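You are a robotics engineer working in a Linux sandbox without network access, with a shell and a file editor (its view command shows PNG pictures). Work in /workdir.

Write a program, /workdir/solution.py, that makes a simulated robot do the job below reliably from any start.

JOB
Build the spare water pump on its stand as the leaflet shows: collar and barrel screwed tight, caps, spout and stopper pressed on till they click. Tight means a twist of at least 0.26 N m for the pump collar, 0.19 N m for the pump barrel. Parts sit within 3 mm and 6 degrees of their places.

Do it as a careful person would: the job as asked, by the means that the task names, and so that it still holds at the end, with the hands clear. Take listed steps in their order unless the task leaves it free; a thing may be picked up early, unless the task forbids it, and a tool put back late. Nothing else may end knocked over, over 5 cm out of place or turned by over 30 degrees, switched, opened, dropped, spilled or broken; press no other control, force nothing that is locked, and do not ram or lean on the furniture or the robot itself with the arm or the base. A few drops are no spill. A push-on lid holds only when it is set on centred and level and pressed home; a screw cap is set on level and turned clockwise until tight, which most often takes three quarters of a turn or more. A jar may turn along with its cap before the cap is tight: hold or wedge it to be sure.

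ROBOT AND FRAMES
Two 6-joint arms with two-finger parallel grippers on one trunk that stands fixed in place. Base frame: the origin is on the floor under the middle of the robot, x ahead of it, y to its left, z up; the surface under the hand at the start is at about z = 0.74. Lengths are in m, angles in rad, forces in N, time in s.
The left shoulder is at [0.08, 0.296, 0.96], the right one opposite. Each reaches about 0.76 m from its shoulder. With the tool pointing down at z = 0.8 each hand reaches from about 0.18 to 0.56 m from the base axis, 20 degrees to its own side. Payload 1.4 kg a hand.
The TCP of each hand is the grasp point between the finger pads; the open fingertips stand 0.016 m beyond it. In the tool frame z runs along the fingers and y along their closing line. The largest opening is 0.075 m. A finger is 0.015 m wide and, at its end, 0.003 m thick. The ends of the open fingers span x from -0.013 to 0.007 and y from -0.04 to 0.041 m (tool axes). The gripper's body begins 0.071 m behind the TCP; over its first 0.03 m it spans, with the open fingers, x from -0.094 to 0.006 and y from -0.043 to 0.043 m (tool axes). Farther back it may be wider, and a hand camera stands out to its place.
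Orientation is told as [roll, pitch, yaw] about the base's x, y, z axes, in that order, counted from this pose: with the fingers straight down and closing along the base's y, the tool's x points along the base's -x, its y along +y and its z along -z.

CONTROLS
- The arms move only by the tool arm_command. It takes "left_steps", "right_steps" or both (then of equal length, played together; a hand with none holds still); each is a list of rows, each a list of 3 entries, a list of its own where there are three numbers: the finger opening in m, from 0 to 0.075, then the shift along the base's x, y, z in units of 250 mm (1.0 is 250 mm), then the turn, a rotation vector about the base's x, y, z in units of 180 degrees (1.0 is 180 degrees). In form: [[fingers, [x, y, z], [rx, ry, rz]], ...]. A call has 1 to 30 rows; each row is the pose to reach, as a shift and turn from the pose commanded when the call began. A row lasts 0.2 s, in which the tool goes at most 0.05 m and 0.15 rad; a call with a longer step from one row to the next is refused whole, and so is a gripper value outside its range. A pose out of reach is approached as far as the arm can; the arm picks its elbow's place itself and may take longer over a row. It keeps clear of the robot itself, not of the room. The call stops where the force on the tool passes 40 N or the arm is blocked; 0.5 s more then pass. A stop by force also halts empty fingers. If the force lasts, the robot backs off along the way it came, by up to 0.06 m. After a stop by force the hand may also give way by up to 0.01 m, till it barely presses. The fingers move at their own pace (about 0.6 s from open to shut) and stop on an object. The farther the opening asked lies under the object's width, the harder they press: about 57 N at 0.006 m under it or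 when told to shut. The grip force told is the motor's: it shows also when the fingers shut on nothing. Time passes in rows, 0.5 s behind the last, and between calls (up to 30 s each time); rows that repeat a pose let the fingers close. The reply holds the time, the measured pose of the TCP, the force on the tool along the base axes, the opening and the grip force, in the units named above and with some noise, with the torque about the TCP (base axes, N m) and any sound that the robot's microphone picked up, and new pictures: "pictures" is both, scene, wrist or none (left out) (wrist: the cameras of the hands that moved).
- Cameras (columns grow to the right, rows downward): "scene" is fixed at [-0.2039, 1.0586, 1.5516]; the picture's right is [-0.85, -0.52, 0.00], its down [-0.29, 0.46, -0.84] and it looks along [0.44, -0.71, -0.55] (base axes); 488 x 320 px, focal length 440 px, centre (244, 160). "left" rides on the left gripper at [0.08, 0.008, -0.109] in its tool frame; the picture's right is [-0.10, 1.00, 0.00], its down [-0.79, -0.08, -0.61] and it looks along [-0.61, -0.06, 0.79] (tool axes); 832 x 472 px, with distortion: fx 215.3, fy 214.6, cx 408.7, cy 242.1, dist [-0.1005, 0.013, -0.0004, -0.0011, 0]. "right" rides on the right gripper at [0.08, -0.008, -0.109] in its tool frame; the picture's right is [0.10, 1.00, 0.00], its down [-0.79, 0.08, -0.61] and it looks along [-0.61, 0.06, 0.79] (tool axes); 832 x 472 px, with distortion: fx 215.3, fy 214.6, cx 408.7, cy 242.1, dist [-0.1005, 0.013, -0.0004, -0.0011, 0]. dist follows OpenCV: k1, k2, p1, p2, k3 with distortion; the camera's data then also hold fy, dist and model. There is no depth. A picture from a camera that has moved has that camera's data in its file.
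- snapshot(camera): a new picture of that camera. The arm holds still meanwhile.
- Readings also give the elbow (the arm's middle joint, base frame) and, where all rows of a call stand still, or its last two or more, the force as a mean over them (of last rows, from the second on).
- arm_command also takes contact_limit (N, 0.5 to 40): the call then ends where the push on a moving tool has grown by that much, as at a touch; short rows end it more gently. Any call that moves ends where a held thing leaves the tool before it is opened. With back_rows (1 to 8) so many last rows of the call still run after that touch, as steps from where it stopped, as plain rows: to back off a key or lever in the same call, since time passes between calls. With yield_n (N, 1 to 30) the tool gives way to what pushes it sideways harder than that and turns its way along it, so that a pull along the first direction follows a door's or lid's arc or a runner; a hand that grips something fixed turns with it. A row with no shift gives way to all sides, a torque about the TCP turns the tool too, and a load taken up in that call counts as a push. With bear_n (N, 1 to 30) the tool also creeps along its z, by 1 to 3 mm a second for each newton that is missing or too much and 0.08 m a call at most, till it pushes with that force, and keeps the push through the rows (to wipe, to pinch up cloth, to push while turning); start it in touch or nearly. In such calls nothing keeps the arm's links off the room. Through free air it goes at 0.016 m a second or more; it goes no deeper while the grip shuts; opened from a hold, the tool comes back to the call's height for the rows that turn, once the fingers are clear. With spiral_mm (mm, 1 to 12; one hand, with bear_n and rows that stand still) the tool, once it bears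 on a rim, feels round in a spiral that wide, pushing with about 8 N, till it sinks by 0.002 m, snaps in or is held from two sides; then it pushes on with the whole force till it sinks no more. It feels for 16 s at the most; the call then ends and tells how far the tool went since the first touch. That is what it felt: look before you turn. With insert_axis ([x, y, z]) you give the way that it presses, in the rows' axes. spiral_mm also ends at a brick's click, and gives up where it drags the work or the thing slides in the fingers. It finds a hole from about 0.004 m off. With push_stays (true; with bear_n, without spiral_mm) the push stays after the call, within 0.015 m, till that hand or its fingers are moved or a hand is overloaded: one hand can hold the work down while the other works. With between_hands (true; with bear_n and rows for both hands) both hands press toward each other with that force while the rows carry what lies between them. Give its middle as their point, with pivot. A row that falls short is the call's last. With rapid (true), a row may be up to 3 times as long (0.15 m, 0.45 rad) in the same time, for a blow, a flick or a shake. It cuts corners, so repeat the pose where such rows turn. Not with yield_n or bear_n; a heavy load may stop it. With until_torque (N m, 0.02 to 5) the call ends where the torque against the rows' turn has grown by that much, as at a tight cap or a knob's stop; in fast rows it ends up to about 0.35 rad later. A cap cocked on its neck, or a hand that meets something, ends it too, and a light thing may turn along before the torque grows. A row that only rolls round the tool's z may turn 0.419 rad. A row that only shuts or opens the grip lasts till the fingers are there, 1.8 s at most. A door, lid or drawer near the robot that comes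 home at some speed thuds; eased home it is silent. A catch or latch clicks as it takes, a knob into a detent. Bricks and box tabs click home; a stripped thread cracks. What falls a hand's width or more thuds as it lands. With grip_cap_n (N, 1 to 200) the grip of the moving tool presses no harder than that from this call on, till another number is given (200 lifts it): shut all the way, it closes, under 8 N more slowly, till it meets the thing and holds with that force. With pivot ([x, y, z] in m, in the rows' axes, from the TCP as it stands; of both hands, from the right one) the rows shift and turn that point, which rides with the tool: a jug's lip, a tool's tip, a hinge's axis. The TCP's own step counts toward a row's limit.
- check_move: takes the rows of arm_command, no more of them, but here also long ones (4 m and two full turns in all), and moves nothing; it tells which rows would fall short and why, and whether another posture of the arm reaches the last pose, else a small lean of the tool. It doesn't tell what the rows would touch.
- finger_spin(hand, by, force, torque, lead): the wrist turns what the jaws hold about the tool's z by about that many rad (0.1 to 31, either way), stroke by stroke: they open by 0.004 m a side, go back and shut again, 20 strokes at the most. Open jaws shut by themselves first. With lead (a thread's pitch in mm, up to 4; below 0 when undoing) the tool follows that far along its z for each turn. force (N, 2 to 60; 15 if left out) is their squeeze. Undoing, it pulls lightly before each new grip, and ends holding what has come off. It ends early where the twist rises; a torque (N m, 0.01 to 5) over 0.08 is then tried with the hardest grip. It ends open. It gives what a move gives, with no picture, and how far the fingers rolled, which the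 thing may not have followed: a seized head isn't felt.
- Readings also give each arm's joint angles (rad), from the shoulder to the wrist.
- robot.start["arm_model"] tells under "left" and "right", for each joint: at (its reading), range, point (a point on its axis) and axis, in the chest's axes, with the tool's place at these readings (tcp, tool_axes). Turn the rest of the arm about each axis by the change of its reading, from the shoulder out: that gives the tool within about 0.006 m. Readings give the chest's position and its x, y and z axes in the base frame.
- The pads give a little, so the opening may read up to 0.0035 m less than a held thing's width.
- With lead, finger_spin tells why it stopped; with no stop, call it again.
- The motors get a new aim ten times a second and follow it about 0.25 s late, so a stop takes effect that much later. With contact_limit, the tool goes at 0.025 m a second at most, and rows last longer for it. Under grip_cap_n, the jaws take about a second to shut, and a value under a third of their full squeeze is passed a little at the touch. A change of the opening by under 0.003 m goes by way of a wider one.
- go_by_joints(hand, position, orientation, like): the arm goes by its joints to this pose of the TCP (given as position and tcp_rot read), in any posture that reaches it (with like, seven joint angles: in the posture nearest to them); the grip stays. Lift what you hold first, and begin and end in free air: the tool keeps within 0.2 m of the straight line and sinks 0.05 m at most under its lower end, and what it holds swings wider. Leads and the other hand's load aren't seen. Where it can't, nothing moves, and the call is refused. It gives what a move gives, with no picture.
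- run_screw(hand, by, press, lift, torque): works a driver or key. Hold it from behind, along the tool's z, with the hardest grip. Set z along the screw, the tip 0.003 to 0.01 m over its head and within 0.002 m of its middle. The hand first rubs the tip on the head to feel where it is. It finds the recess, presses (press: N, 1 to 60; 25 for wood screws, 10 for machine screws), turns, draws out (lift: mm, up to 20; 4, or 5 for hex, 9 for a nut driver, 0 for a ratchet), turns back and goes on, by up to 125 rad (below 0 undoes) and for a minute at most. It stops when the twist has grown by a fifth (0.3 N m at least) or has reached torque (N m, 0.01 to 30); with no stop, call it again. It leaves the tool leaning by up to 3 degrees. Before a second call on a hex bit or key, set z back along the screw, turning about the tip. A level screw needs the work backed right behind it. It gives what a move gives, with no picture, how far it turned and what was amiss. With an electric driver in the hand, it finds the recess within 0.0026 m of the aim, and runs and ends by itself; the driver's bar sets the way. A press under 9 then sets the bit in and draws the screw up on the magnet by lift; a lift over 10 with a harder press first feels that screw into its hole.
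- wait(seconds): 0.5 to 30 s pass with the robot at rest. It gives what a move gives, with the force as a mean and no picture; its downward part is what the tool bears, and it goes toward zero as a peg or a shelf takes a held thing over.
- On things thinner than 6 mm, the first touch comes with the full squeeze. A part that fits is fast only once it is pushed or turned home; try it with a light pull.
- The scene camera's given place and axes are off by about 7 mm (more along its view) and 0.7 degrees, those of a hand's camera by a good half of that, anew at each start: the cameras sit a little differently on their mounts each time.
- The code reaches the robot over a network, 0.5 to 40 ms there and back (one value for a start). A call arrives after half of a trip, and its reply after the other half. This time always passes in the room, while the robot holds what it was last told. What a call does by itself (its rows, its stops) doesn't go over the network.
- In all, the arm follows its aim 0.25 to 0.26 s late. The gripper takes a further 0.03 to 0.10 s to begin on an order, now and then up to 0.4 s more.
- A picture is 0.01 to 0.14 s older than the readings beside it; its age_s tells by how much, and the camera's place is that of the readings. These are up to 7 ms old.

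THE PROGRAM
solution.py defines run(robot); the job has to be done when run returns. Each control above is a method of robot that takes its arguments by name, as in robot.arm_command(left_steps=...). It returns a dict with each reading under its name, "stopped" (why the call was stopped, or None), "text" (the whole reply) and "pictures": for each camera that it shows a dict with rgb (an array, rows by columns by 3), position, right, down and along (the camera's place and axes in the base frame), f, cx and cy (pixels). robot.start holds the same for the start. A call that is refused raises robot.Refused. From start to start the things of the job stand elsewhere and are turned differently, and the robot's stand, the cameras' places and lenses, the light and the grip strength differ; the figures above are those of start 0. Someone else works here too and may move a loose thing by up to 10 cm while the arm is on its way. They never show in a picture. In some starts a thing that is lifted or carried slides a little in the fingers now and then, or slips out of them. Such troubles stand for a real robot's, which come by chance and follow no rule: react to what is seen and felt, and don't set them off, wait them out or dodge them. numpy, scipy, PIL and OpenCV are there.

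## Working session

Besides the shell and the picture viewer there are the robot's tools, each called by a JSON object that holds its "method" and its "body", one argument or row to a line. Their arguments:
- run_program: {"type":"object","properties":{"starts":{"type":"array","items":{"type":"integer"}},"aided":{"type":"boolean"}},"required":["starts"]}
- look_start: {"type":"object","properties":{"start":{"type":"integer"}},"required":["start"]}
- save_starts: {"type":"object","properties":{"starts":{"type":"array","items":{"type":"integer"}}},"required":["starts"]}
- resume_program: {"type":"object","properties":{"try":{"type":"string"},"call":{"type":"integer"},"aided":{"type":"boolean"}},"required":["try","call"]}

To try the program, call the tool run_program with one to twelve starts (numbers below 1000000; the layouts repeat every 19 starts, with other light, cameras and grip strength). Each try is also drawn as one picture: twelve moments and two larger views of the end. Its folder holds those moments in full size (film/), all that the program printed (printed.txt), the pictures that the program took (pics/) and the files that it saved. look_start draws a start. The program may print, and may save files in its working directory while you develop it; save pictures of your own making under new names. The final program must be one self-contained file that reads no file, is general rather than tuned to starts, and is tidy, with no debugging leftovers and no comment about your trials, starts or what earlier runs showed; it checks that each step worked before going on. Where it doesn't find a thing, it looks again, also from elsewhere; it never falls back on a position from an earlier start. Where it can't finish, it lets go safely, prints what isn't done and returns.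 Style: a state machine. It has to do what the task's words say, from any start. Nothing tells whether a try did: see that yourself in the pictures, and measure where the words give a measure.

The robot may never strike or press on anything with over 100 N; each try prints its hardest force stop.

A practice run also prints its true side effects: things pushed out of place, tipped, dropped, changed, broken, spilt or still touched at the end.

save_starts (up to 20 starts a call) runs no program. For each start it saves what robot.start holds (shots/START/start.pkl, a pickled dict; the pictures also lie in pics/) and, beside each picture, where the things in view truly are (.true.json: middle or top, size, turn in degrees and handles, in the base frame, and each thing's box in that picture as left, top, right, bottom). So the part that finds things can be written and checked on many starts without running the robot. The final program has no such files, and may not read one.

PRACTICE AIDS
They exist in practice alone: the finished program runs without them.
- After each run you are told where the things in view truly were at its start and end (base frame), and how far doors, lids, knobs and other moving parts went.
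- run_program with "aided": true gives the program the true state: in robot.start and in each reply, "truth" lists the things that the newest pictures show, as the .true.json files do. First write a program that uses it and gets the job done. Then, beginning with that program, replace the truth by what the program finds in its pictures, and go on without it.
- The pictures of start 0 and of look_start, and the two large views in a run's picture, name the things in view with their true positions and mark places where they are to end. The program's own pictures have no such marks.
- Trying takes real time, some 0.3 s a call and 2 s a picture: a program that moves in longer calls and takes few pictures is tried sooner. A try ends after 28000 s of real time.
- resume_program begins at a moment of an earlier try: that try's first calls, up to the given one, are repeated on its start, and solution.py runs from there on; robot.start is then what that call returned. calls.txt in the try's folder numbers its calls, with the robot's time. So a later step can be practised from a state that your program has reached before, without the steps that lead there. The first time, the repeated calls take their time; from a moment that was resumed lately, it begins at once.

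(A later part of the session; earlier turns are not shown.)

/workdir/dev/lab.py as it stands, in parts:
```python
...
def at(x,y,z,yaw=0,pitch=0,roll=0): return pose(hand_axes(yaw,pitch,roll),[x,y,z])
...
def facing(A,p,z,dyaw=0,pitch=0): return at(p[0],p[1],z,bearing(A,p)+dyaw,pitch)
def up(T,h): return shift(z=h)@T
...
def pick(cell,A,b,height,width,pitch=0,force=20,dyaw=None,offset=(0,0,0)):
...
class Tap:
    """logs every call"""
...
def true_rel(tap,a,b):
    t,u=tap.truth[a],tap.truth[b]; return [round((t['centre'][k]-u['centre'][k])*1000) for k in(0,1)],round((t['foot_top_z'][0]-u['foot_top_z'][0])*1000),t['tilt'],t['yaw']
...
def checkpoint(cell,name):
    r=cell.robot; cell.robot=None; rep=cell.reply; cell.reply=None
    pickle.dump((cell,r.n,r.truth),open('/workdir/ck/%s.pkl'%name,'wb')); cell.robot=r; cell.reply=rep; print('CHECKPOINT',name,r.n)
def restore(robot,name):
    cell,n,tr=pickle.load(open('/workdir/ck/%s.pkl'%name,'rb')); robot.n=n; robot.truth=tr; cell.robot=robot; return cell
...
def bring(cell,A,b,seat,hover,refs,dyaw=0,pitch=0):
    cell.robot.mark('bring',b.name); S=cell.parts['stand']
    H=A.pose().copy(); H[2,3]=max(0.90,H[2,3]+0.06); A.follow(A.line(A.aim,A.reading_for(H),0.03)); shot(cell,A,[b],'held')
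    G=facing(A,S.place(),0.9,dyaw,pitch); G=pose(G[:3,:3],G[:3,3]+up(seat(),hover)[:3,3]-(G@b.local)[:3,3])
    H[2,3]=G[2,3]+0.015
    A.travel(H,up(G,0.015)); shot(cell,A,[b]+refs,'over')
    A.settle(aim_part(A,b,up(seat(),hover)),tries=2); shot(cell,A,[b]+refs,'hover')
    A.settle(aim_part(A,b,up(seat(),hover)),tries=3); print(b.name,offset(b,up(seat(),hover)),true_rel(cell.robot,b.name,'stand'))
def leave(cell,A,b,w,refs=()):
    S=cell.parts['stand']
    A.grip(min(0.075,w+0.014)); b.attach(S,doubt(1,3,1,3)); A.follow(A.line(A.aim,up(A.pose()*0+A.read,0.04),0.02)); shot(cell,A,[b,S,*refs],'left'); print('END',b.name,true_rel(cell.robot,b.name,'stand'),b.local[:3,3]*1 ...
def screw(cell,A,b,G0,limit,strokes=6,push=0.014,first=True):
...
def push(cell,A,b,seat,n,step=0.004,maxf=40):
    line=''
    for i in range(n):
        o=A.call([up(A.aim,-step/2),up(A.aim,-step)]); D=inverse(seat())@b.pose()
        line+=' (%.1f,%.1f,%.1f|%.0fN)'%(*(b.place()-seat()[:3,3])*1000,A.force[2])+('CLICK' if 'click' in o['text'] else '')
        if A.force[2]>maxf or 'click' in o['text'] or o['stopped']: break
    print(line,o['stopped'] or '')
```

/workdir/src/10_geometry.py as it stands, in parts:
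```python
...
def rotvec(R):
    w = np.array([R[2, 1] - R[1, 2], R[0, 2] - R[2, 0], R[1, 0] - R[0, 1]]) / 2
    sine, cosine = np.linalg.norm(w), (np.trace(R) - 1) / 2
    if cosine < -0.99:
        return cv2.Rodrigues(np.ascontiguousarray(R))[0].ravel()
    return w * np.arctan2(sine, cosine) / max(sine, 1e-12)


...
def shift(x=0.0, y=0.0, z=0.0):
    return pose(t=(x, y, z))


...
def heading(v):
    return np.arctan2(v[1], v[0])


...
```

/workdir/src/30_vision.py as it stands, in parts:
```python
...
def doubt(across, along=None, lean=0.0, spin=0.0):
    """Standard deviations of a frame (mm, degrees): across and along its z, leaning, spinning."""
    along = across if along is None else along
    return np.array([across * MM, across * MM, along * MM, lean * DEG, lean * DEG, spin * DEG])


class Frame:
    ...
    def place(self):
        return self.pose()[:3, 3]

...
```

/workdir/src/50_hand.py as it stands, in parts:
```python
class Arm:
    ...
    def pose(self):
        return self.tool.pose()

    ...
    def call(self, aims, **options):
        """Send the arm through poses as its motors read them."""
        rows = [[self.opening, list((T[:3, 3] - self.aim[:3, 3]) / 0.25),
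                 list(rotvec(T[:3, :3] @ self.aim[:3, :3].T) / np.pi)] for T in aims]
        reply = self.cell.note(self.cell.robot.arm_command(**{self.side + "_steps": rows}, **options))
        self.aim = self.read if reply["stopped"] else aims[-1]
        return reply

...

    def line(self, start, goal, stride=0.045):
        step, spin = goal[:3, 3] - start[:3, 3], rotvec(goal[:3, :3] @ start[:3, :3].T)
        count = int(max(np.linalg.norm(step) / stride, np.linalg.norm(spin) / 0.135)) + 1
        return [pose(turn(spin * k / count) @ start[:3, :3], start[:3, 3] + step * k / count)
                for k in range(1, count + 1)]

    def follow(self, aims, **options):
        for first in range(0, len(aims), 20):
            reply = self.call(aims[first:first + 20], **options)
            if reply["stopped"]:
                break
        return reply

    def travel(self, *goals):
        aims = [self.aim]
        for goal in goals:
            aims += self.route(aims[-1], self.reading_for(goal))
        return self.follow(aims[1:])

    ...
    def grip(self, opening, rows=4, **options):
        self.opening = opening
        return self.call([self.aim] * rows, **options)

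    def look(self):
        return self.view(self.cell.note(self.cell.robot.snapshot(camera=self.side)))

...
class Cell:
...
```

```bash
cd /workdir; tail -22 runs/016_start0/tap.txt | cut -c1-420
```

```text
79 arm_command {'left_steps': 7} t=184.4 [0.4261,0.1557,0.8504] [0.009,-0.049,1.269] [1.7,-1.5,0.9] [0.02,0.11,-0.03] 0.0559 45.4 | 
80 arm_command {'left_steps': 29, 'until_torque': 0.3} t=186.5 [0.4265,0.1556,0.8502] [0.019,-0.019,0.661] [3.2,0.2,2.1] [-0.38,-0.54,-0.16] 0.0558 45.2 | stopped in row 8 (left hand): the torque grew by the amount asked; the commanded pose is now the measured onestopped in row 8 (left hand): the torque grew by the amount asked; the commanded pose is now the measured one
81 snapshot {'camera': 'left'} t=None  | taken
82 arm_command {'left_steps': 4} t=188.1 [0.4263,0.1554,0.8492] [0.021,-0.019,0.675] [1.5,0.0,1.1] [-0.02,0.04,-0.01] 0.0748 0.0 | 
83 arm_command {'left_steps': 1} t=188.8 [0.424,0.1562,0.8853] [0.032,-0.012,0.686] [0.3,1.2,-2.7] [-0.06,-0.03,-0.03] 0.0748 0.0 | 
84 snapshot {'camera': 'left'} t=None  | taken
85 snapshot {'camera': 'left'} t=None  | taken
## shot 1  {'left fingers': 0.55, 'collar': 0.96}
86 arm_command {'left_steps': 8} t=190.9 [0.2301,0.2677,0.8996] [0.04,-0.147,-0.007] [3.0,-1.0,1.0] [-0.04,-0.01,0.05] 0.0393 0.0 | left hand out of reach, approached as far as the arm can: row 7 (row 7: the arm would meet the robot's body; short by 0.004 m and 0.017 rad)
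87 snapshot {'camera': 'left'} t=None  | taken
88 arm_command {'left_steps': 13} t=194.2 [0.2289,0.2706,0.8937] [0.056,-0.136,-0.014] [0.3,-0.7,0.5] [0.01,0.01,-0.03] 0.0393 0.1 | 
89 arm_command {'left_steps': 15} t=194.9 [0.2289,0.2706,0.8937] [0.056,-0.136,-0.014] [-0.3,-0.7,0.2] [0.01,0.07,-0.01] 0.0393 0.0 | left hand out of reach, approached as far as the arm can: row 1 (row 1: the arm would meet the robot's body; short by 0.012 m and 0.0 rad)
90 arm_command {'left_steps': 14} t=195.6 [0.2288,0.2706,0.8936] [0.056,-0.136,-0.014] [1.0,0.6,0.2] [-0.01,0.07,0.0] 0.0393 0.0 | left hand out of reach, approached as far as the arm can: row 1 (row 1: the arm would meet the robot's body; short by 0.018 m and 0.017 rad)
91 arm_command {'left_steps': 7, 'grip_cap_n': 20} t=199.6 [0.2288,0.2701,0.893] [0.055,-0.138,-0.016] [1.6,-0.5,-0.1] [-0.04,0.06,-0.03] 0.0 41.5 | 
## bring tube
92 arm_command {'left_steps': 6} t=201.3 [0.2405,0.2701,1.0502] [0.047,-0.145,0.051] [-1.4,0.1,-1.8] [0.03,-0.06,-0.04] 0.0 41.1 | left hand out of reach, approached as far as the arm can: row 6 (row 6: joint 4 at its end (1 is at the shoulder); short by 0.014 m and 0.0 rad)
93 snapshot {'camera': 'left'} t=None  | taken
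## shot 2 held {'left fingers': 0.16}
94 arm_command {'left_steps': 8} t=202.1 [0.2407,0.2704,1.0502] [0.047,-0.145,0.051] [-1.3,0.7,-1.7] [0.04,-0.04,0.01] 0.0 41.1 | left hand out of reach, approached as far as the arm can: row 1 (row 1: joint 4 at its end (1 is at the shoulder); short by 0.028 m and 0.0 rad)
95 snapshot {'camera': 'left'} t=None  | taken
## shot 3 over {'left fingers': 0.15, 'stand': 0.66, 'collar': 0.95}
96 arm_command {'left_steps': 18} t=206.4 [0.2318,0.2748,0.9385] [0.038,-0.164,0.469] [1.9,0.7,1.6] [0.01,0.05,0.02] 0.0 40.7 | 
```

```bash
cd /workdir; cat > solution.py <<'E'
import sys; sys.path.insert(0,'/workdir/dev')
from lab import *
import re
def run(robot):
    cell=Cell(robot); L,R=cell.arms['left'],cell.arms['right']; out=[]
    R.travel(at(0.3,-0.45,0.98)); L.travel(at(0.36,0.12,0.95,-0.5))
    def probe(A,Ts,tag):
        rows=[[0.075,list((T[:3,3]-A.aim[:3,3])/0.25),list(rotvec(T[:3,:3]@A.aim[:3,:3].T)/np.pi)] for T in Ts]
        try: o=robot.check_move(**{A.side+'_steps':rows})
        except robot.Refused as e: o={'text':str(e)}
        out.append((tag,Ts,o['text']))
        if len(out)<3: print(o)
    for pitch in (0,-0.35,-0.7):
        for yaw in ((0,-0.4,-0.8,-1.2,-1.57,-2.0,-2.4,-2.8) if pitch==0 else (0,-0.8,-1.57)):
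            for z in (0.76,0.785,0.81,0.83,0.85,0.87):
                probe(L,[at(0.36,0.1,z,yaw,pitch),at(0.10,0.1,z,yaw,pitch)],'x')
    for y in (0.2,0.3,0.4,0.45,0.5,0.55,0.6):
        probe(L,[at(0.36,y,0.78,0),at(0.12,y,0.78,0)],'xy')
    for x in (0.12,0.15,0.18,0.21):
        for y in (0.0,0.1): probe(L,[at(0.36,y,0.97,-0.7),at(x,y,0.97,-0.7),at(x,y,0.75,-0.7)],'z')
    for x in (0.1,0.15,0.2): probe(L,[at(0.36,0.6,0.78,0.5),at(x,0.65,0.78,0.5),at(x,0.3,0.78,0.5)],'y')
    pickle.dump(out,open('log.pkl','wb'))
E
```

```text
(no output)
```

{"method": "run_program", "body": {
  "starts": [0]
}}

```text
start 0: the program ran to its end; ended at 5 s after 104 calls; force stops 0; side effects: none; picture: runs/017_start0/film.png
truly, at the start (base frame, m): pump stand middle [0.428, 0.158, 0.794], turned -179.0 degrees; neck seal middle [0.293, 0.393, 0.754], turned 64.0 degrees; dip tube middle [0.223, 0.268, 0.791], turned 111.0 degrees; valve pin middle [0.248, 0.33, 0.758], turned 155.0 degrees; coil spring middle [0.269, 0.205, 0.766], turned -142.0 degrees; pump bellows middle [0.275, 0.085, 0.769], turned -76.0 degrees; pump plunger middle [0.336, 0.032, 0.769], turned 179.0 degrees; pump collar middle [0.475, 0.396, 0.766], turned -108.0 degrees; valve cap middle [0.292, 0.143, 0.76], turned 155.0 degrees; pump barrel middle [0.403, -0.029, 0.774], turned -94.0 degrees; push cap middle [0.324, -0.077, 0.758], turned -34.0 degrees; pump spout middle [0.308, -0.141, 0.784], turned -90.0 degrees; vent stopper middle [0.217, 0.069, 0.761], turned 55.0 degrees; pump board middle [0.342, 0.099, 0.759], turned -90.0 degrees; pump leaflet middle [0.665, 0.138, 0.873], turned -90.0 degrees
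truly, at the end (base frame, m): pump stand middle [0.428, 0.158, 0.794], turned -179.0 degrees; neck seal middle [0.293, 0.393, 0.754], turned 64.0 degrees; dip tube middle [0.223, 0.268, 0.791], turned 111.0 degrees; valve pin middle [0.248, 0.33, 0.758], turned 155.0 degrees; coil spring middle [0.269, 0.205, 0.766], turned -142.0 degrees; pump bellows middle [0.275, 0.085, 0.769], turned -76.0 degrees; pump plunger middle [0.336, 0.032, 0.769], turned 179.0 degrees; pump collar middle [0.475, 0.396, 0.766], turned -108.0 degrees; valve cap middle [0.292, 0.143, 0.76], turned 155.0 degrees; pump barrel middle [0.403, -0.029, 0.774], turned -94.0 degrees; push cap middle [0.324, -0.077, 0.758], turned -34.0 degrees; pump spout middle [0.308, -0.141, 0.784], turned -90.0 degrees; vent stopper middle [0.217, 0.069, 0.761], turned 55.0 degrees; pump board middle [0.342, 0.099, 0.759], turned -90.0 degrees; white lead middle [0.444, -0.49, 0.743]; white plug middle [0.535, -0.454, 0.747], turned -90.0 degrees
{'stopped': None, 'text': "left hand would fall short: row 2 (row 2: the arm would meet the robot's body; short by 0.072 m and 0.0 rad; no clear posture reaches the last pose from here)", 'left hand would fall short': "row 2 (row 2: the arm would meet the robot's body; short by 0.072 m and 0.0 rad; no clear posture reaches the last pose from here)", 'pictures': {}}
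{'stopped': None, 'text': "left hand would fall short: row 2 (row 2: the arm would meet the robot's body; short by 0.072 m and 0.0 rad; no clear posture reaches the last pose from here)", 'left hand would fall short': "row 2 (row 2: the arm would meet the robot's body; short by 0.072 m and 0.0 rad; no clear posture reaches the last pose from here)", 'pictures': {}}
```

```bash
cd /workdir; python3 - <<'E'
import sys,re; sys.path.insert(0,'dev')
from lab import *
O=pickle.load(open('runs/017_start0/log.pkl','rb'))
for i,(tag,Ts,t) in enumerate(O):
    m=re.search(r"row (\d): ([^;]*); short by ([\d.]+) m",t)
    R=Ts[-1][:3,:3]@np.diag([-1,1,-1.])
    s='-' if not m else '%s%s %s'%('' if int(m[1])==len(Ts) else 'ROW'+m[1],'' if 'body' in m[2] else m[2][:14],m[3])
    if tag=='x':
        if i%6==0: print('\npitch %.2f yaw %.2f:'%(-np.arcsin(R[2,0]),heading(R[:,0])),end=' ')
        print(s,end=' |')
    else: print('\n',tag,Ts[-1][:3,3],s,end='')
E
```

```text
pitch -0.00 yaw 0.00:  0.072 | 0.072 | 0.072 | 0.072 | 0.072 | 0.072 |
pitch -0.00 yaw -0.40:  0.095 | 0.095 | 0.094 | 0.091 | 0.088 | 0.086 |
pitch -0.00 yaw -0.80:  0.115 | 0.115 | 0.112 | 0.105 | 0.099 | 0.096 |
pitch -0.00 yaw -1.20:  0.127 | 0.126 | 0.124 | 0.117 | 0.11 | 0.106 |
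pitch -0.00 yaw -1.57:  0.128 | 0.128 | 0.125 | 0.117 | 0.109 | 0.106 |
pitch -0.00 yaw -2.00:  0.159 | 0.159 | 0.151 | 0.13 | 0.116 | 0.106 |
pitch -0.00 yaw -2.40:  0.177 | 0.177 | 0.162 | 0.133 | 0.115 | 0.099 |
pitch -0.00 yaw -2.80: ROW1joint 6 at its 0.003 | 0.172 | 0.156 | 0.123 | 0.103 | 0.085 |
pitch -0.35 yaw 0.00:  0.202 | 0.193 | 0.091 | 0.083 | 0.075 | 0.067 |
pitch -0.35 yaw -0.80:  0.159 | 0.154 | 0.127 | 0.115 | 0.104 | 0.096 |
pitch -0.35 yaw -1.57:  0.128 | 0.128 | 0.127 | 0.118 | 0.11 | 0.106 |
pitch -0.70 yaw 0.00:  0.221 | 0.222 | 0.222 | 0.222 | 0.079 | 0.063 |
pitch -0.70 yaw -0.80:  0.175 | 0.175 | 0.175 | 0.175 | 0.109 | 0.093 |
pitch -0.70 yaw -1.57:  0.127 | 0.127 | 0.127 | 0.122 | 0.111 | 0.105 |
 xy [0.12 0.2  0.78]  0.057
 xy [0.12 0.3  0.78]  0.085
 xy [0.12 0.4  0.78]  0.052
 xy [0.12 0.45 0.78]  0.051
 xy [0.12 0.5  0.78] -
 xy [0.12 0.55 0.78] -
 xy [0.12 0.6  0.78] -
 z [0.12 0.   0.75] ROW1joint 4 at its 0.029
 z [0.12 0.1  0.75]  0.127
 z [0.15 0.   0.75] ROW1joint 4 at its 0.029
 z [0.15 0.1  0.75]  0.127
 z [0.18 0.   0.75] ROW1joint 4 at its 0.029
 z [0.18 0.1  0.75]  0.127
 z [0.21 0.   0.75] ROW1joint 4 at its 0.029
 z [0.21 0.1  0.75]  0.055
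 y [0.1  0.3  0.78]  0.192
 y [0.15 0.3  0.78]  0.171
 y [0.2  0.3  0.78] -
```

```bash
cd /workdir; python3 - <<'E'
p='/workdir/src/50_hand.py'; s=open(p).read()
s=s.replace('''        self.aim = self.read if reply["stopped"] else aims[-1]
''','''        reply["cut"] = bool(reply["stopped"]) or "out of reach" in reply["text"]
        self.aim = self.read if reply["cut"] else aims[-1]
''')
s=s.replace('''        for first in range(0, len(aims), 20):
            reply = self.call(aims[first:first + 20], **options)
            if reply["stopped"]:''','''        aims = [T for a, b in zip([self.aim] + aims, aims) for T in self.line(a, b, 0.048, 0.145)]
        for first in range(0, len(aims), 20):
            reply = self.call(aims[first:first + 20], **options)
            if reply["cut"]:''')
s=s.replace("def line(self, start, goal, stride=0.045):","def line(self, start, goal, stride=0.045, twist=0.135):").replace("np.linalg.norm(spin) / 0.135)) + 1","np.linalg.norm(spin) / twist)) + 1")
open(p,'w').write(s)
E
cat > solution.py <<'E'
import sys; sys.path.insert(0,'/workdir/dev')
from lab import *
def run(robot):
    robot=Tap(robot); cell=restore(robot,'c2'); L,R=cell.arms['left'],cell.arms['right']; P=cell.parts; S=P['stand']; A=L; C=P['collar']
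    on=lambda h:(lambda:C.pose()@shift(z=h*MM))
    b=P['tube']; pick(cell,A,b,0.0925,0.021,dyaw=-1.1); seat=on(19.4-70)
    bring(cell,A,b,seat,0.074,[S,C],dyaw=-1.0); push(cell,A,b,seat,5,maxf=10); push(cell,A,b,seat,7,step=0.01,maxf=8); leave(cell,A,b,0.017,[C])
    b=P['pin']; pick(cell,A,b,0.027,0.013); seat=on(23.4)
    bring(cell,A,b,seat,0.013,[S,C,P['tube']]); push(cell,A,b,seat,7,maxf=6); leave(cell,A,b,0.009,[C])
    b=P['valve cap']; pick(cell,A,b,0.028,0.027,force=50); seat=on(23)
    bring(cell,A,b,seat,0.021,[S,C,P['tube']]); push(cell,A,b,seat,16,maxf=35); leave(cell,A,b,0.024,[C])
    b=P['spring']; pick(cell,A,b,0.04,0.033); seat=on(19.4)
    bring(cell,A,b,seat,0.030,[S,C]); push(cell,A,b,seat,12,maxf=7); leave(cell,A,b,0.033,[C])
    b=P['bellows']; pick(cell,A,b,0.042,0.04); seat=on(19.4)
    bring(cell,A,b,seat,0.038,[S,C]); push(cell,A,b,seat,14,maxf=7); leave(cell,A,b,0.04,[C])
    b=P['plunger']; pick(cell,A,b,0.042,0.034,pitch=-0.1); seat=on(54)
    bring(cell,A,b,seat,0.009,[S,C],pitch=-0.1); push(cell,A,b,seat,8,maxf=7); leave(cell,A,b,0.034,[C])
    checkpoint(cell,'c3')
E
```

```text
(no output)
```

{"method": "resume_program", "body": {
  "try": "016_start0",
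  "call": 85,
  "aided": true
}}

```text
start 0: the program ran to its end; ended at 459 s after 173 calls; force stops 0; side effects: none; picture: runs/018_start0/film.png
truly, at the start (base frame, m): pump stand middle [0.428, 0.158, 0.794], turned -179.0 degrees; neck seal middle [0.293, 0.393, 0.754], turned 64.0 degrees; dip tube middle [0.223, 0.268, 0.791], turned 111.0 degrees; valve pin middle [0.248, 0.33, 0.758], turned 155.0 degrees; coil spring middle [0.269, 0.205, 0.766], turned -142.0 degrees; pump bellows middle [0.275, 0.085, 0.769], turned -76.0 degrees; pump plunger middle [0.336, 0.032, 0.769], turned 179.0 degrees; pump collar middle [0.475, 0.396, 0.766], turned -108.0 degrees; valve cap middle [0.292, 0.143, 0.76], turned 155.0 degrees; pump barrel middle [0.403, -0.029, 0.774], turned -94.0 degrees; push cap middle [0.324, -0.077, 0.758], turned -34.0 degrees; pump spout middle [0.308, -0.141, 0.784], turned -90.0 degrees; vent stopper middle [0.217, 0.069, 0.761], turned 55.0 degrees; pump board middle [0.342, 0.099, 0.759], turned -90.0 degrees; pump leaflet middle [0.665, 0.138, 0.873], turned -90.0 degrees
truly, at the end (base frame, m): pump stand middle [0.428, 0.157, 0.794], turned -178.0 degrees; pump bellows middle [0.427, 0.157, 0.866], turned -50.0 degrees; pump plunger middle [0.426, 0.157, 0.899], turned -157.0 degrees; pump collar middle [0.427, 0.156, 0.843], turned -21.0 degrees; pump barrel middle [0.403, -0.029, 0.774], turned -94.0 degrees; push cap middle [0.324, -0.077, 0.758], turned -34.0 degrees; pump spout middle [0.308, -0.141, 0.784], turned -90.0 degrees; vent stopper middle [0.217, 0.069, 0.761], turned 55.0 degrees; pump board middle [0.342, 0.099, 0.759], turned -90.0 degrees; pump leaflet middle [0.665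, 0.138, 0.873], turned -90.0 degrees; white lead middle [0.444, -0.49, 0.743]; white plug middle [0.535, -0.454, 0.747], turned -90.0 degrees; white plug middle [0.535, -0.526, 0.747], turned -90.0 degrees
pick tube gap 0.0199 16.0 None local [ 1.2448 -0.4658 92.2513]
tube off [-1.8 -0.3 -1.5] lean 0.2 ([-3, 0], 98, 1, 108.0)
 (-1.3,-0.9,70.7|1N) (-0.1,0.1,69.2|0N) (0.9,0.0,66.6|1N) (0.2,0.1,62.1|1N) (0.5,-0.2,59.1|1N) 
 (0.8,0.0,50.2|2N) (0.4,0.0,41.1|1N) (0.9,0.1,31.6|1N) (1.7,0.1,22.5|0N) (1.9,0.1,11.9|2N) (1.8,0.4,1.6|1N) (1.5,0.5,1.0|6N) 
END tube ([-1, 0], 27, 0, 108.0) [-0.4185 -0.2576 27.3813]
pick pin gap 0.012 19.9 None local [ 1.7324 -0.0826 27.4466]
pin off [ 0.5 -0.6 -0.1] lean 0.3 ([-1, 1], 113, 2, 126.0)
 (0.7,0.4,12.4|0N) (0.7,0.5,10.0|1N) (0.6,0.1,8.1|2N) (0.2,0.3,5.6|2N) (2.0,-0.2,2.3|1N) (2.1,-0.8,-0.4|4N) (2.3,-0.3,-0.7|7N) 
END pin ([1, 0], 101, 0, 126.0) [-1.0802  0.7075 99.3406]
pick valve cap gap 0.0261 44.5 None local [ 0.0048 -0.2914 28.2084]
valve cap off [ 0.2 -0.2  0.1] lean 0.1 ([-1, 1], 122, 1, 100.0)
 (-0.9,0.3,17.6|1N) (-0.3,0.1,15.7|1N) (0.3,-0.2,13.3|2N) (-0.2,0.3,10.5|2N) (0.9,-0.6,7.6|2N) (1.3,-0.6,5.1|1N) (1.1,-0.8,2.5|2N) (1.6,-1.0,0.8|5N) (1.7,-0.3,0.6|7N) (1.7,-0.5,0.3|8N) (1.6,-0.3,-0.9|10N) (1.4,-0.5,-0.9|12N) (1.5,-0.3,-1.1|13N) (1.6,-0.6,-1.3|14N) (1.4,-0.4,-1.5|15N) (1.4,-0.7,-1.6|18N) 
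END valve cap ([0, 0], 101, 0, 100.0) [-2.2498  1.2634 97.5775]
pick spring gap 0.0318 16.7 None local [-0.7378 -1.2489 40.058 ]
spring off [ 0.   0.5 -0.2] lean 0.1 ([-2, 1], 127, 1, -138.0)
 (-0.7,0.7,28.1|1N) (-0.5,0.3,26.4|1N) (-0.7,0.3,25.9|4N) (-1.1,0.8,25.3|6N) (-2.9,1.2,24.0|7N) (-5.9,3.1,21.5|5N) (-5.3,2.4,14.0|4N) (-5.3,2.3,13.7|6N) (-5.1,2.7,13.7|10N) 
END spring ([0, 0], 97, 0, -138.0) [ 0.1755 -0.3146 98.3908]
pick bellows gap 0.039 17.1 None local [-0.6253 -0.8563 41.453 ]
bellows off [-0.   0.3 -0.1] lean 0.2 ([-2, 1], 133, 4, -52.0)
 (-0.9,0.6,35.7|0N) (0.3,0.5,34.3|0N) (0.3,0.5,28.5|0N) (0.4,0.4,25.9|0N) (0.6,0.4,21.4|1N) (0.8,0.4,18.6|2N) (0.4,0.2,15.3|1N) (-0.1,0.6,12.9|1N) (-0.5,0.7,10.3|2N) (0.0,0.5,6.8|1N) (0.4,0.0,3.5|3N) (0.9,0.2,0.5|4N) (0.9,0.2,0.3|6N) (1.3,-0.1,0.1|8N) 
END bellows ([0, 0], 97, 0, -52.0) [-1.7754  0.8829 95.5625]
pick plunger gap 0.0325 17.2 None local [ 3.6626 -0.1321 41.9482]
plunger off [-0.7  0.5 -0.5] lean 0.3 ([-2, 0], 139, 1, -157.0)
 (-0.2,0.3,8.0|1N) (-1.2,0.2,4.0|0N) (-0.3,0.5,0.9|1N) (-0.5,0.3,-1.1|3N) (-0.8,-0.1,-1.5|5N) (-0.7,0.0,-1.6|8N) 
END plunger ([-2, 0], 130, 0, -157.0) [  1.7576   0.5762 129.8988]
CHECKPOINT c3 258
```

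```bash
cd /workdir; grep -v "| $" runs/018_start0/tap.txt | grep -v snapshot | cut -c1-250 | head -40; grep -n "bring valve" -A26 runs/018_start0/tap.txt | tail -17 | cut -c1-170
cat > solution.py <<'E'
import sys; sys.path.insert(0,'/workdir/dev')
from lab import *
def run(robot):
    robot=Tap(robot); cell=restore(robot,'c3'); L,R=cell.arms['left'],cell.arms['right']; P=cell.parts; S=P['stand']; A=L; C=P['collar']
    C.put(S,pose(C.local[:3,:3],[0,0,0.077]),doubt(0.1,0.2,0.1,2))
    for n,z in (('tube',27),('pin',101),('valve cap',101),('spring',97),('bellows',97),('plunger',130)): P[n].put(S,shift(z=z*MM),doubt(0.5,0.3,0.3,0))
    on=lambda h:(lambda:C.pose()@shift(z=h*MM))
    b=P['barrel']; pick(cell,A,b,0.052,0.055,force=50,pitch=-0.2); seat=on(20.3)
    bring(cell,A,b,seat,0.075,[S,C,P['plunger']],pitch=-0.2); push(cell,A,b,seat,22,step=0.005,maxf=7); leave(cell,A,b,0.075,[C])
    G0=facing(A,S.place(),C.place()[2]+0.078,1.7)
    screw(cell,A,b,G0,0.3,first=False,push=0.01)
    A.grip(0.075); A.travel(up(A.pose(),0.06)); A.look(); print(true_rel(robot,'barrel','stand'),true_rel(robot,'plunger','stand'),true_rel(robot,'collar','stand'))
    checkpoint(cell,'c4')
E
```

```text
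## bring tube
## shot 1 held {'left fingers': 0.6, 'tube': 0.73}
## shot 2 over {'left fingers': 0.56, 'collar': 0.89, 'tube': 0.62}
## shot 3 hover {'left fingers': 0.56, 'collar': 0.9, 'tube': 0.64}
## shot 4 left {'left fingers': 0.6, 'collar': 0.94, 'tube': 0.75}
## bring pin
## shot 5 held {'left fingers': 0.76, 'pin': 0.94}
## shot 6 over {'left fingers': 0.71, 'collar': 0.92, 'tube': 0.83, 'pin': 0.89}
## shot 7 hover {'left fingers': 0.69, 'stand': 0.34, 'collar': 0.87, 'tube': 0.64, 'pin': 0.94}
## shot 8 left {'left fingers': 0.7, 'collar': 0.91, 'pin': 1.0}
## bring valve cap
## shot 9 held {'valve cap': 0.85}
## shot 10 over {'left fingers': 0.65, 'collar': 0.89, 'tube': 0.47, 'valve cap': 0.84}
## shot 11 hover {'left fingers': 0.68, 'collar': 0.89, 'tube': 0.35, 'valve cap': 0.86}
167 arm_command {'left_steps': 2} t=323.4 [0.4299,0.157,0.8771] [0.049,-0.026,-0.401] [0.9,-0.1,10.4] [0.02,0.09,0.03] 0.0261 44.8 | heard: snap
## shot 12 left {'left fingers': 0.64, 'collar': 0.84, 'valve cap': 1.0}
## bring spring
## shot 13 held {'spring': 0.7}
## shot 14 over {'left fingers': 0.63, 'collar': 0.91, 'spring': 0.6}
## shot 15 hover {'left fingers': 0.57, 'collar': 0.83, 'spring': 0.6}
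## shot 16 left {'left fingers': 0.66, 'stand': 0.38, 'collar': 0.88, 'spring': 0.84}
## bring bellows
## shot 17 held {'left fingers': 0.45, 'bellows': 0.75}
## shot 18 over {'left fingers': 0.65, 'collar': 0.87, 'bellows': 0.85}
## shot 19 hover {'left fingers': 0.67, 'stand': 0.35, 'collar': 0.9, 'bellows': 0.78}
## shot 20 left {'left fingers': 0.68, 'stand': 0.34, 'collar': 0.84, 'bellows': 0.95}
## bring plunger
## shot 21 held {'left fingers': 0.58, 'plunger': 0.8}
## shot 22 over {'left fingers': 0.69, 'stand': 0.35, 'collar': 0.88, 'plunger': 0.71}
## shot 23 hover {'left fingers': 0.68, 'stand': 0.36, 'collar': 0.88, 'plunger': 0.76}
## shot 24 left {'left fingers': 0.82, 'stand': 0.36, 'collar': 0.87, 'plunger': 0.93}
83-## shot 11 hover {'left fingers': 0.68, 'collar': 0.89, 'tube': 0.35, 'valve cap': 0.86}
84-155 arm_command {'left_steps': 13} t=310.1 [0.4297,0.1581,0.8991] [0.053,-0.009,-0.398] [0.8,-0.7,-0.3] [0.0,-0.01,0.01] 0.0261 44.0 | 
85-156 arm_command {'left_steps': 13} t=313.2 [0.4293,0.1574,0.8992] [0.049,-0.01,-0.402] [0.8,-1.0,0.9] [0.05,0.02,0.06] 0.0261 44.4 | 
86-157 arm_command {'left_steps': 2} t=314.1 [0.4282,0.1578,0.8957] [0.049,-0.007,-0.401] [3.0,-0.1,1.1] [0.02,0.04,-0.03] 0.0261 44.6 | 
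87-158 arm_command {'left_steps': 2} t=315.1 [0.4287,0.1576,0.8938] [0.049,-0.01,-0.401] [2.3,0.1,0.9] [0.04,0.03,0.03] 0.0261 44.7 | 
88-159 arm_command {'left_steps': 2} t=316.0 [0.4292,0.1572,0.8914] [0.049,-0.014,-0.402] [1.3,-0.6,1.6] [0.03,0.06,0.0] 0.0261 44.7 | 
89-160 arm_command {'left_steps': 2} t=316.9 [0.4286,0.1577,0.8886] [0.049,-0.014,-0.402] [1.4,-0.6,1.5] [-0.02,0.04,-0.03] 0.0261 44.8 | 
90-161 arm_command {'left_steps': 2} t=317.8 [0.4295,0.1568,0.8857] [0.049,-0.019,-0.403] [1.8,-0.8,1.7] [0.01,0.03,0.03] 0.0261 44.5 | 
91-162 arm_command {'left_steps': 2} t=318.8 [0.4298,0.1568,0.8832] [0.049,-0.023,-0.403] [1.5,-0.6,1.4] [0.02,0.06,-0.02] 0.0261 44.8 | 
92-163 arm_command {'left_steps': 2} t=319.7 [0.4296,0.1565,0.8806] [0.049,-0.023,-0.403] [-0.5,2.2,1.5] [0.03,0.11,-0.01] 0.0261 44.1 | 
93-164 arm_command {'left_steps': 2} t=320.6 [0.43,0.1563,0.8789] [0.049,-0.024,-0.403] [1.5,-1.1,5.1] [-0.01,0.05,0.01] 0.0261 44.5 | 
94-165 arm_command {'left_steps': 2} t=321.5 [0.4301,0.157,0.8786] [0.049,-0.024,-0.401] [1.1,-0.7,6.6] [0.02,0.08,0.04] 0.0261 45.2 | 
95-166 arm_command {'left_steps': 2} t=322.4 [0.43,0.1568,0.8783] [0.049,-0.026,-0.401] [3.4,-1.1,8.0] [-0.02,0.03,0.03] 0.0261 44.6 | 
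96-167 arm_command {'left_steps': 2} t=323.4 [0.4299,0.157,0.8771] [0.049,-0.026,-0.401] [0.9,-0.1,10.4] [0.02,0.09,0.03] 0.0261 44.8 | heard: snap
97-168 arm_command {'left_steps': 2} t=324.3 [0.4296,0.1568,0.8771] [0.049,-0.03,-0.401] [2.0,-1.0,11.8] [0.05,0.11,0.0] 0.0261 44.4 | 
98-169 arm_command {'left_steps': 2} t=325.2 [0.4297,0.157,0.8769] [0.049,-0.03,-0.401] [2.7,-0.5,12.9] [0.04,0.18,0.0] 0.0261 44.8 | 
99-170 arm_command {'left_steps': 2} t=326.1 [0.4296,0.1568,0.8767] [0.049,-0.037,-0.401] [3.4,-1.3,14.3] [0.02,0.18,0.02] 0.0261 44.5 | 
```

{"method": "resume_program", "body": {
  "try": "018_start0",
  "call": 258,
  "aided": true
}}

```text
start 0: the program ran to its end; ended at 638 s after 88 calls; force stops 0; side effects: none; picture: runs/019_start0/film.png
truly, at the start (base frame, m): pump stand middle [0.428, 0.158, 0.794], turned -179.0 degrees; neck seal middle [0.293, 0.393, 0.754], turned 64.0 degrees; dip tube middle [0.223, 0.268, 0.791], turned 111.0 degrees; valve pin middle [0.248, 0.33, 0.758], turned 155.0 degrees; coil spring middle [0.269, 0.205, 0.766], turned -142.0 degrees; pump bellows middle [0.275, 0.085, 0.769], turned -76.0 degrees; pump plunger middle [0.336, 0.032, 0.769], turned 179.0 degrees; pump collar middle [0.475, 0.396, 0.766], turned -108.0 degrees; valve cap middle [0.292, 0.143, 0.76], turned 155.0 degrees; pump barrel middle [0.403, -0.029, 0.774], turned -94.0 degrees; push cap middle [0.324, -0.077, 0.758], turned -34.0 degrees; pump spout middle [0.308, -0.141, 0.784], turned -90.0 degrees; vent stopper middle [0.217, 0.069, 0.761], turned 55.0 degrees; pump board middle [0.342, 0.099, 0.759], turned -90.0 degrees; pump leaflet middle [0.665, 0.138, 0.873], turned -90.0 degrees
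truly, at the end (base frame, m): pump stand middle [0.428, 0.157, 0.794], turned -178.0 degrees; pump bellows middle [0.428, 0.157, 0.866], turned -53.0 degrees; pump plunger middle [0.484, 0.294, 0.769], turned -162.0 degrees; pump collar middle [0.427, 0.156, 0.843], turned -22.0 degrees; pump barrel middle [0.428, 0.157, 0.871], turned -89.0 degrees; push cap middle [0.324, -0.077, 0.758], turned -34.0 degrees; pump spout middle [0.308, -0.141, 0.784], turned -90.0 degrees; vent stopper middle [0.217, 0.069, 0.761], turned 55.0 degrees; pump board middle [0.342, 0.099, 0.759], turned -90.0 degrees; pump leaflet middle [0.665, 0.138, 0.873], turned -90.0 degrees; white lead middle [0.444, -0.49, 0.743]
pick barrel gap 0.0541 45.2 None local [ 9.1965 -0.4258 49.5917]
barrel off [ 0.1  0.3 -1.5] lean 0.3 ([0, 0], 170, 1, -94.0)
 (-0.8,0.9,70.7|2N) (0.3,0.5,67.1|1N) (-1.0,1.1,60.1|1N) (-1.0,0.8,56.0|1N) (-1.2,1.0,50.1|1N) (-1.0,1.6,46.3|1N) (-1.0,1.5,41.8|1N) (0.1,0.9,37.7|1N) (0.2,1.2,33.2|1N) (0.8,0.9,29.5|0N) (0.9,0.7,24.8|1N) (0.8,0.6,20.4|0N) (0.5,0.9,16.6|1N) (1.6,0.7,12.6|1N) (0.5,0.9,9.1|1N) (-0.1,-0.1,6.3|5N) (0.1,0.3,6.1|8N) 
END barrel ([0, 0], 103, 0, -93.0) [ -0.2205   0.1551 103.7406]
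0 None 0.04 [-4.6  0.3  2.6] ([0, 0], 102, 0, 95.0) -178.0
1 None 0.1 [ 1.1 -1.5  3. ] ([0, 0], 100, 0, -78.0) -178.0
2 None 0.09 [ 2.4 -2.6  4.6] ([0, 0], 99, 0, 111.0) -178.0
3 None 0.09 [ 3.4 -3.5  4.1] ([0, 0], 97, 0, -61.0) -178.0
4 stopped in row 6 (left hand): the torque grew by the amount asked; the commanded pose is now the measured one -0.05 [ 1.4 -0.6  1.3] ([0, 0], 97, 0, -89.0) -178.0
([0, 0], 97, 0, -89.0) ([56, 137], 0, 0, -162.0) ([-1, -1], 77, 0, -22.0)
CHECKPOINT c4 346
```

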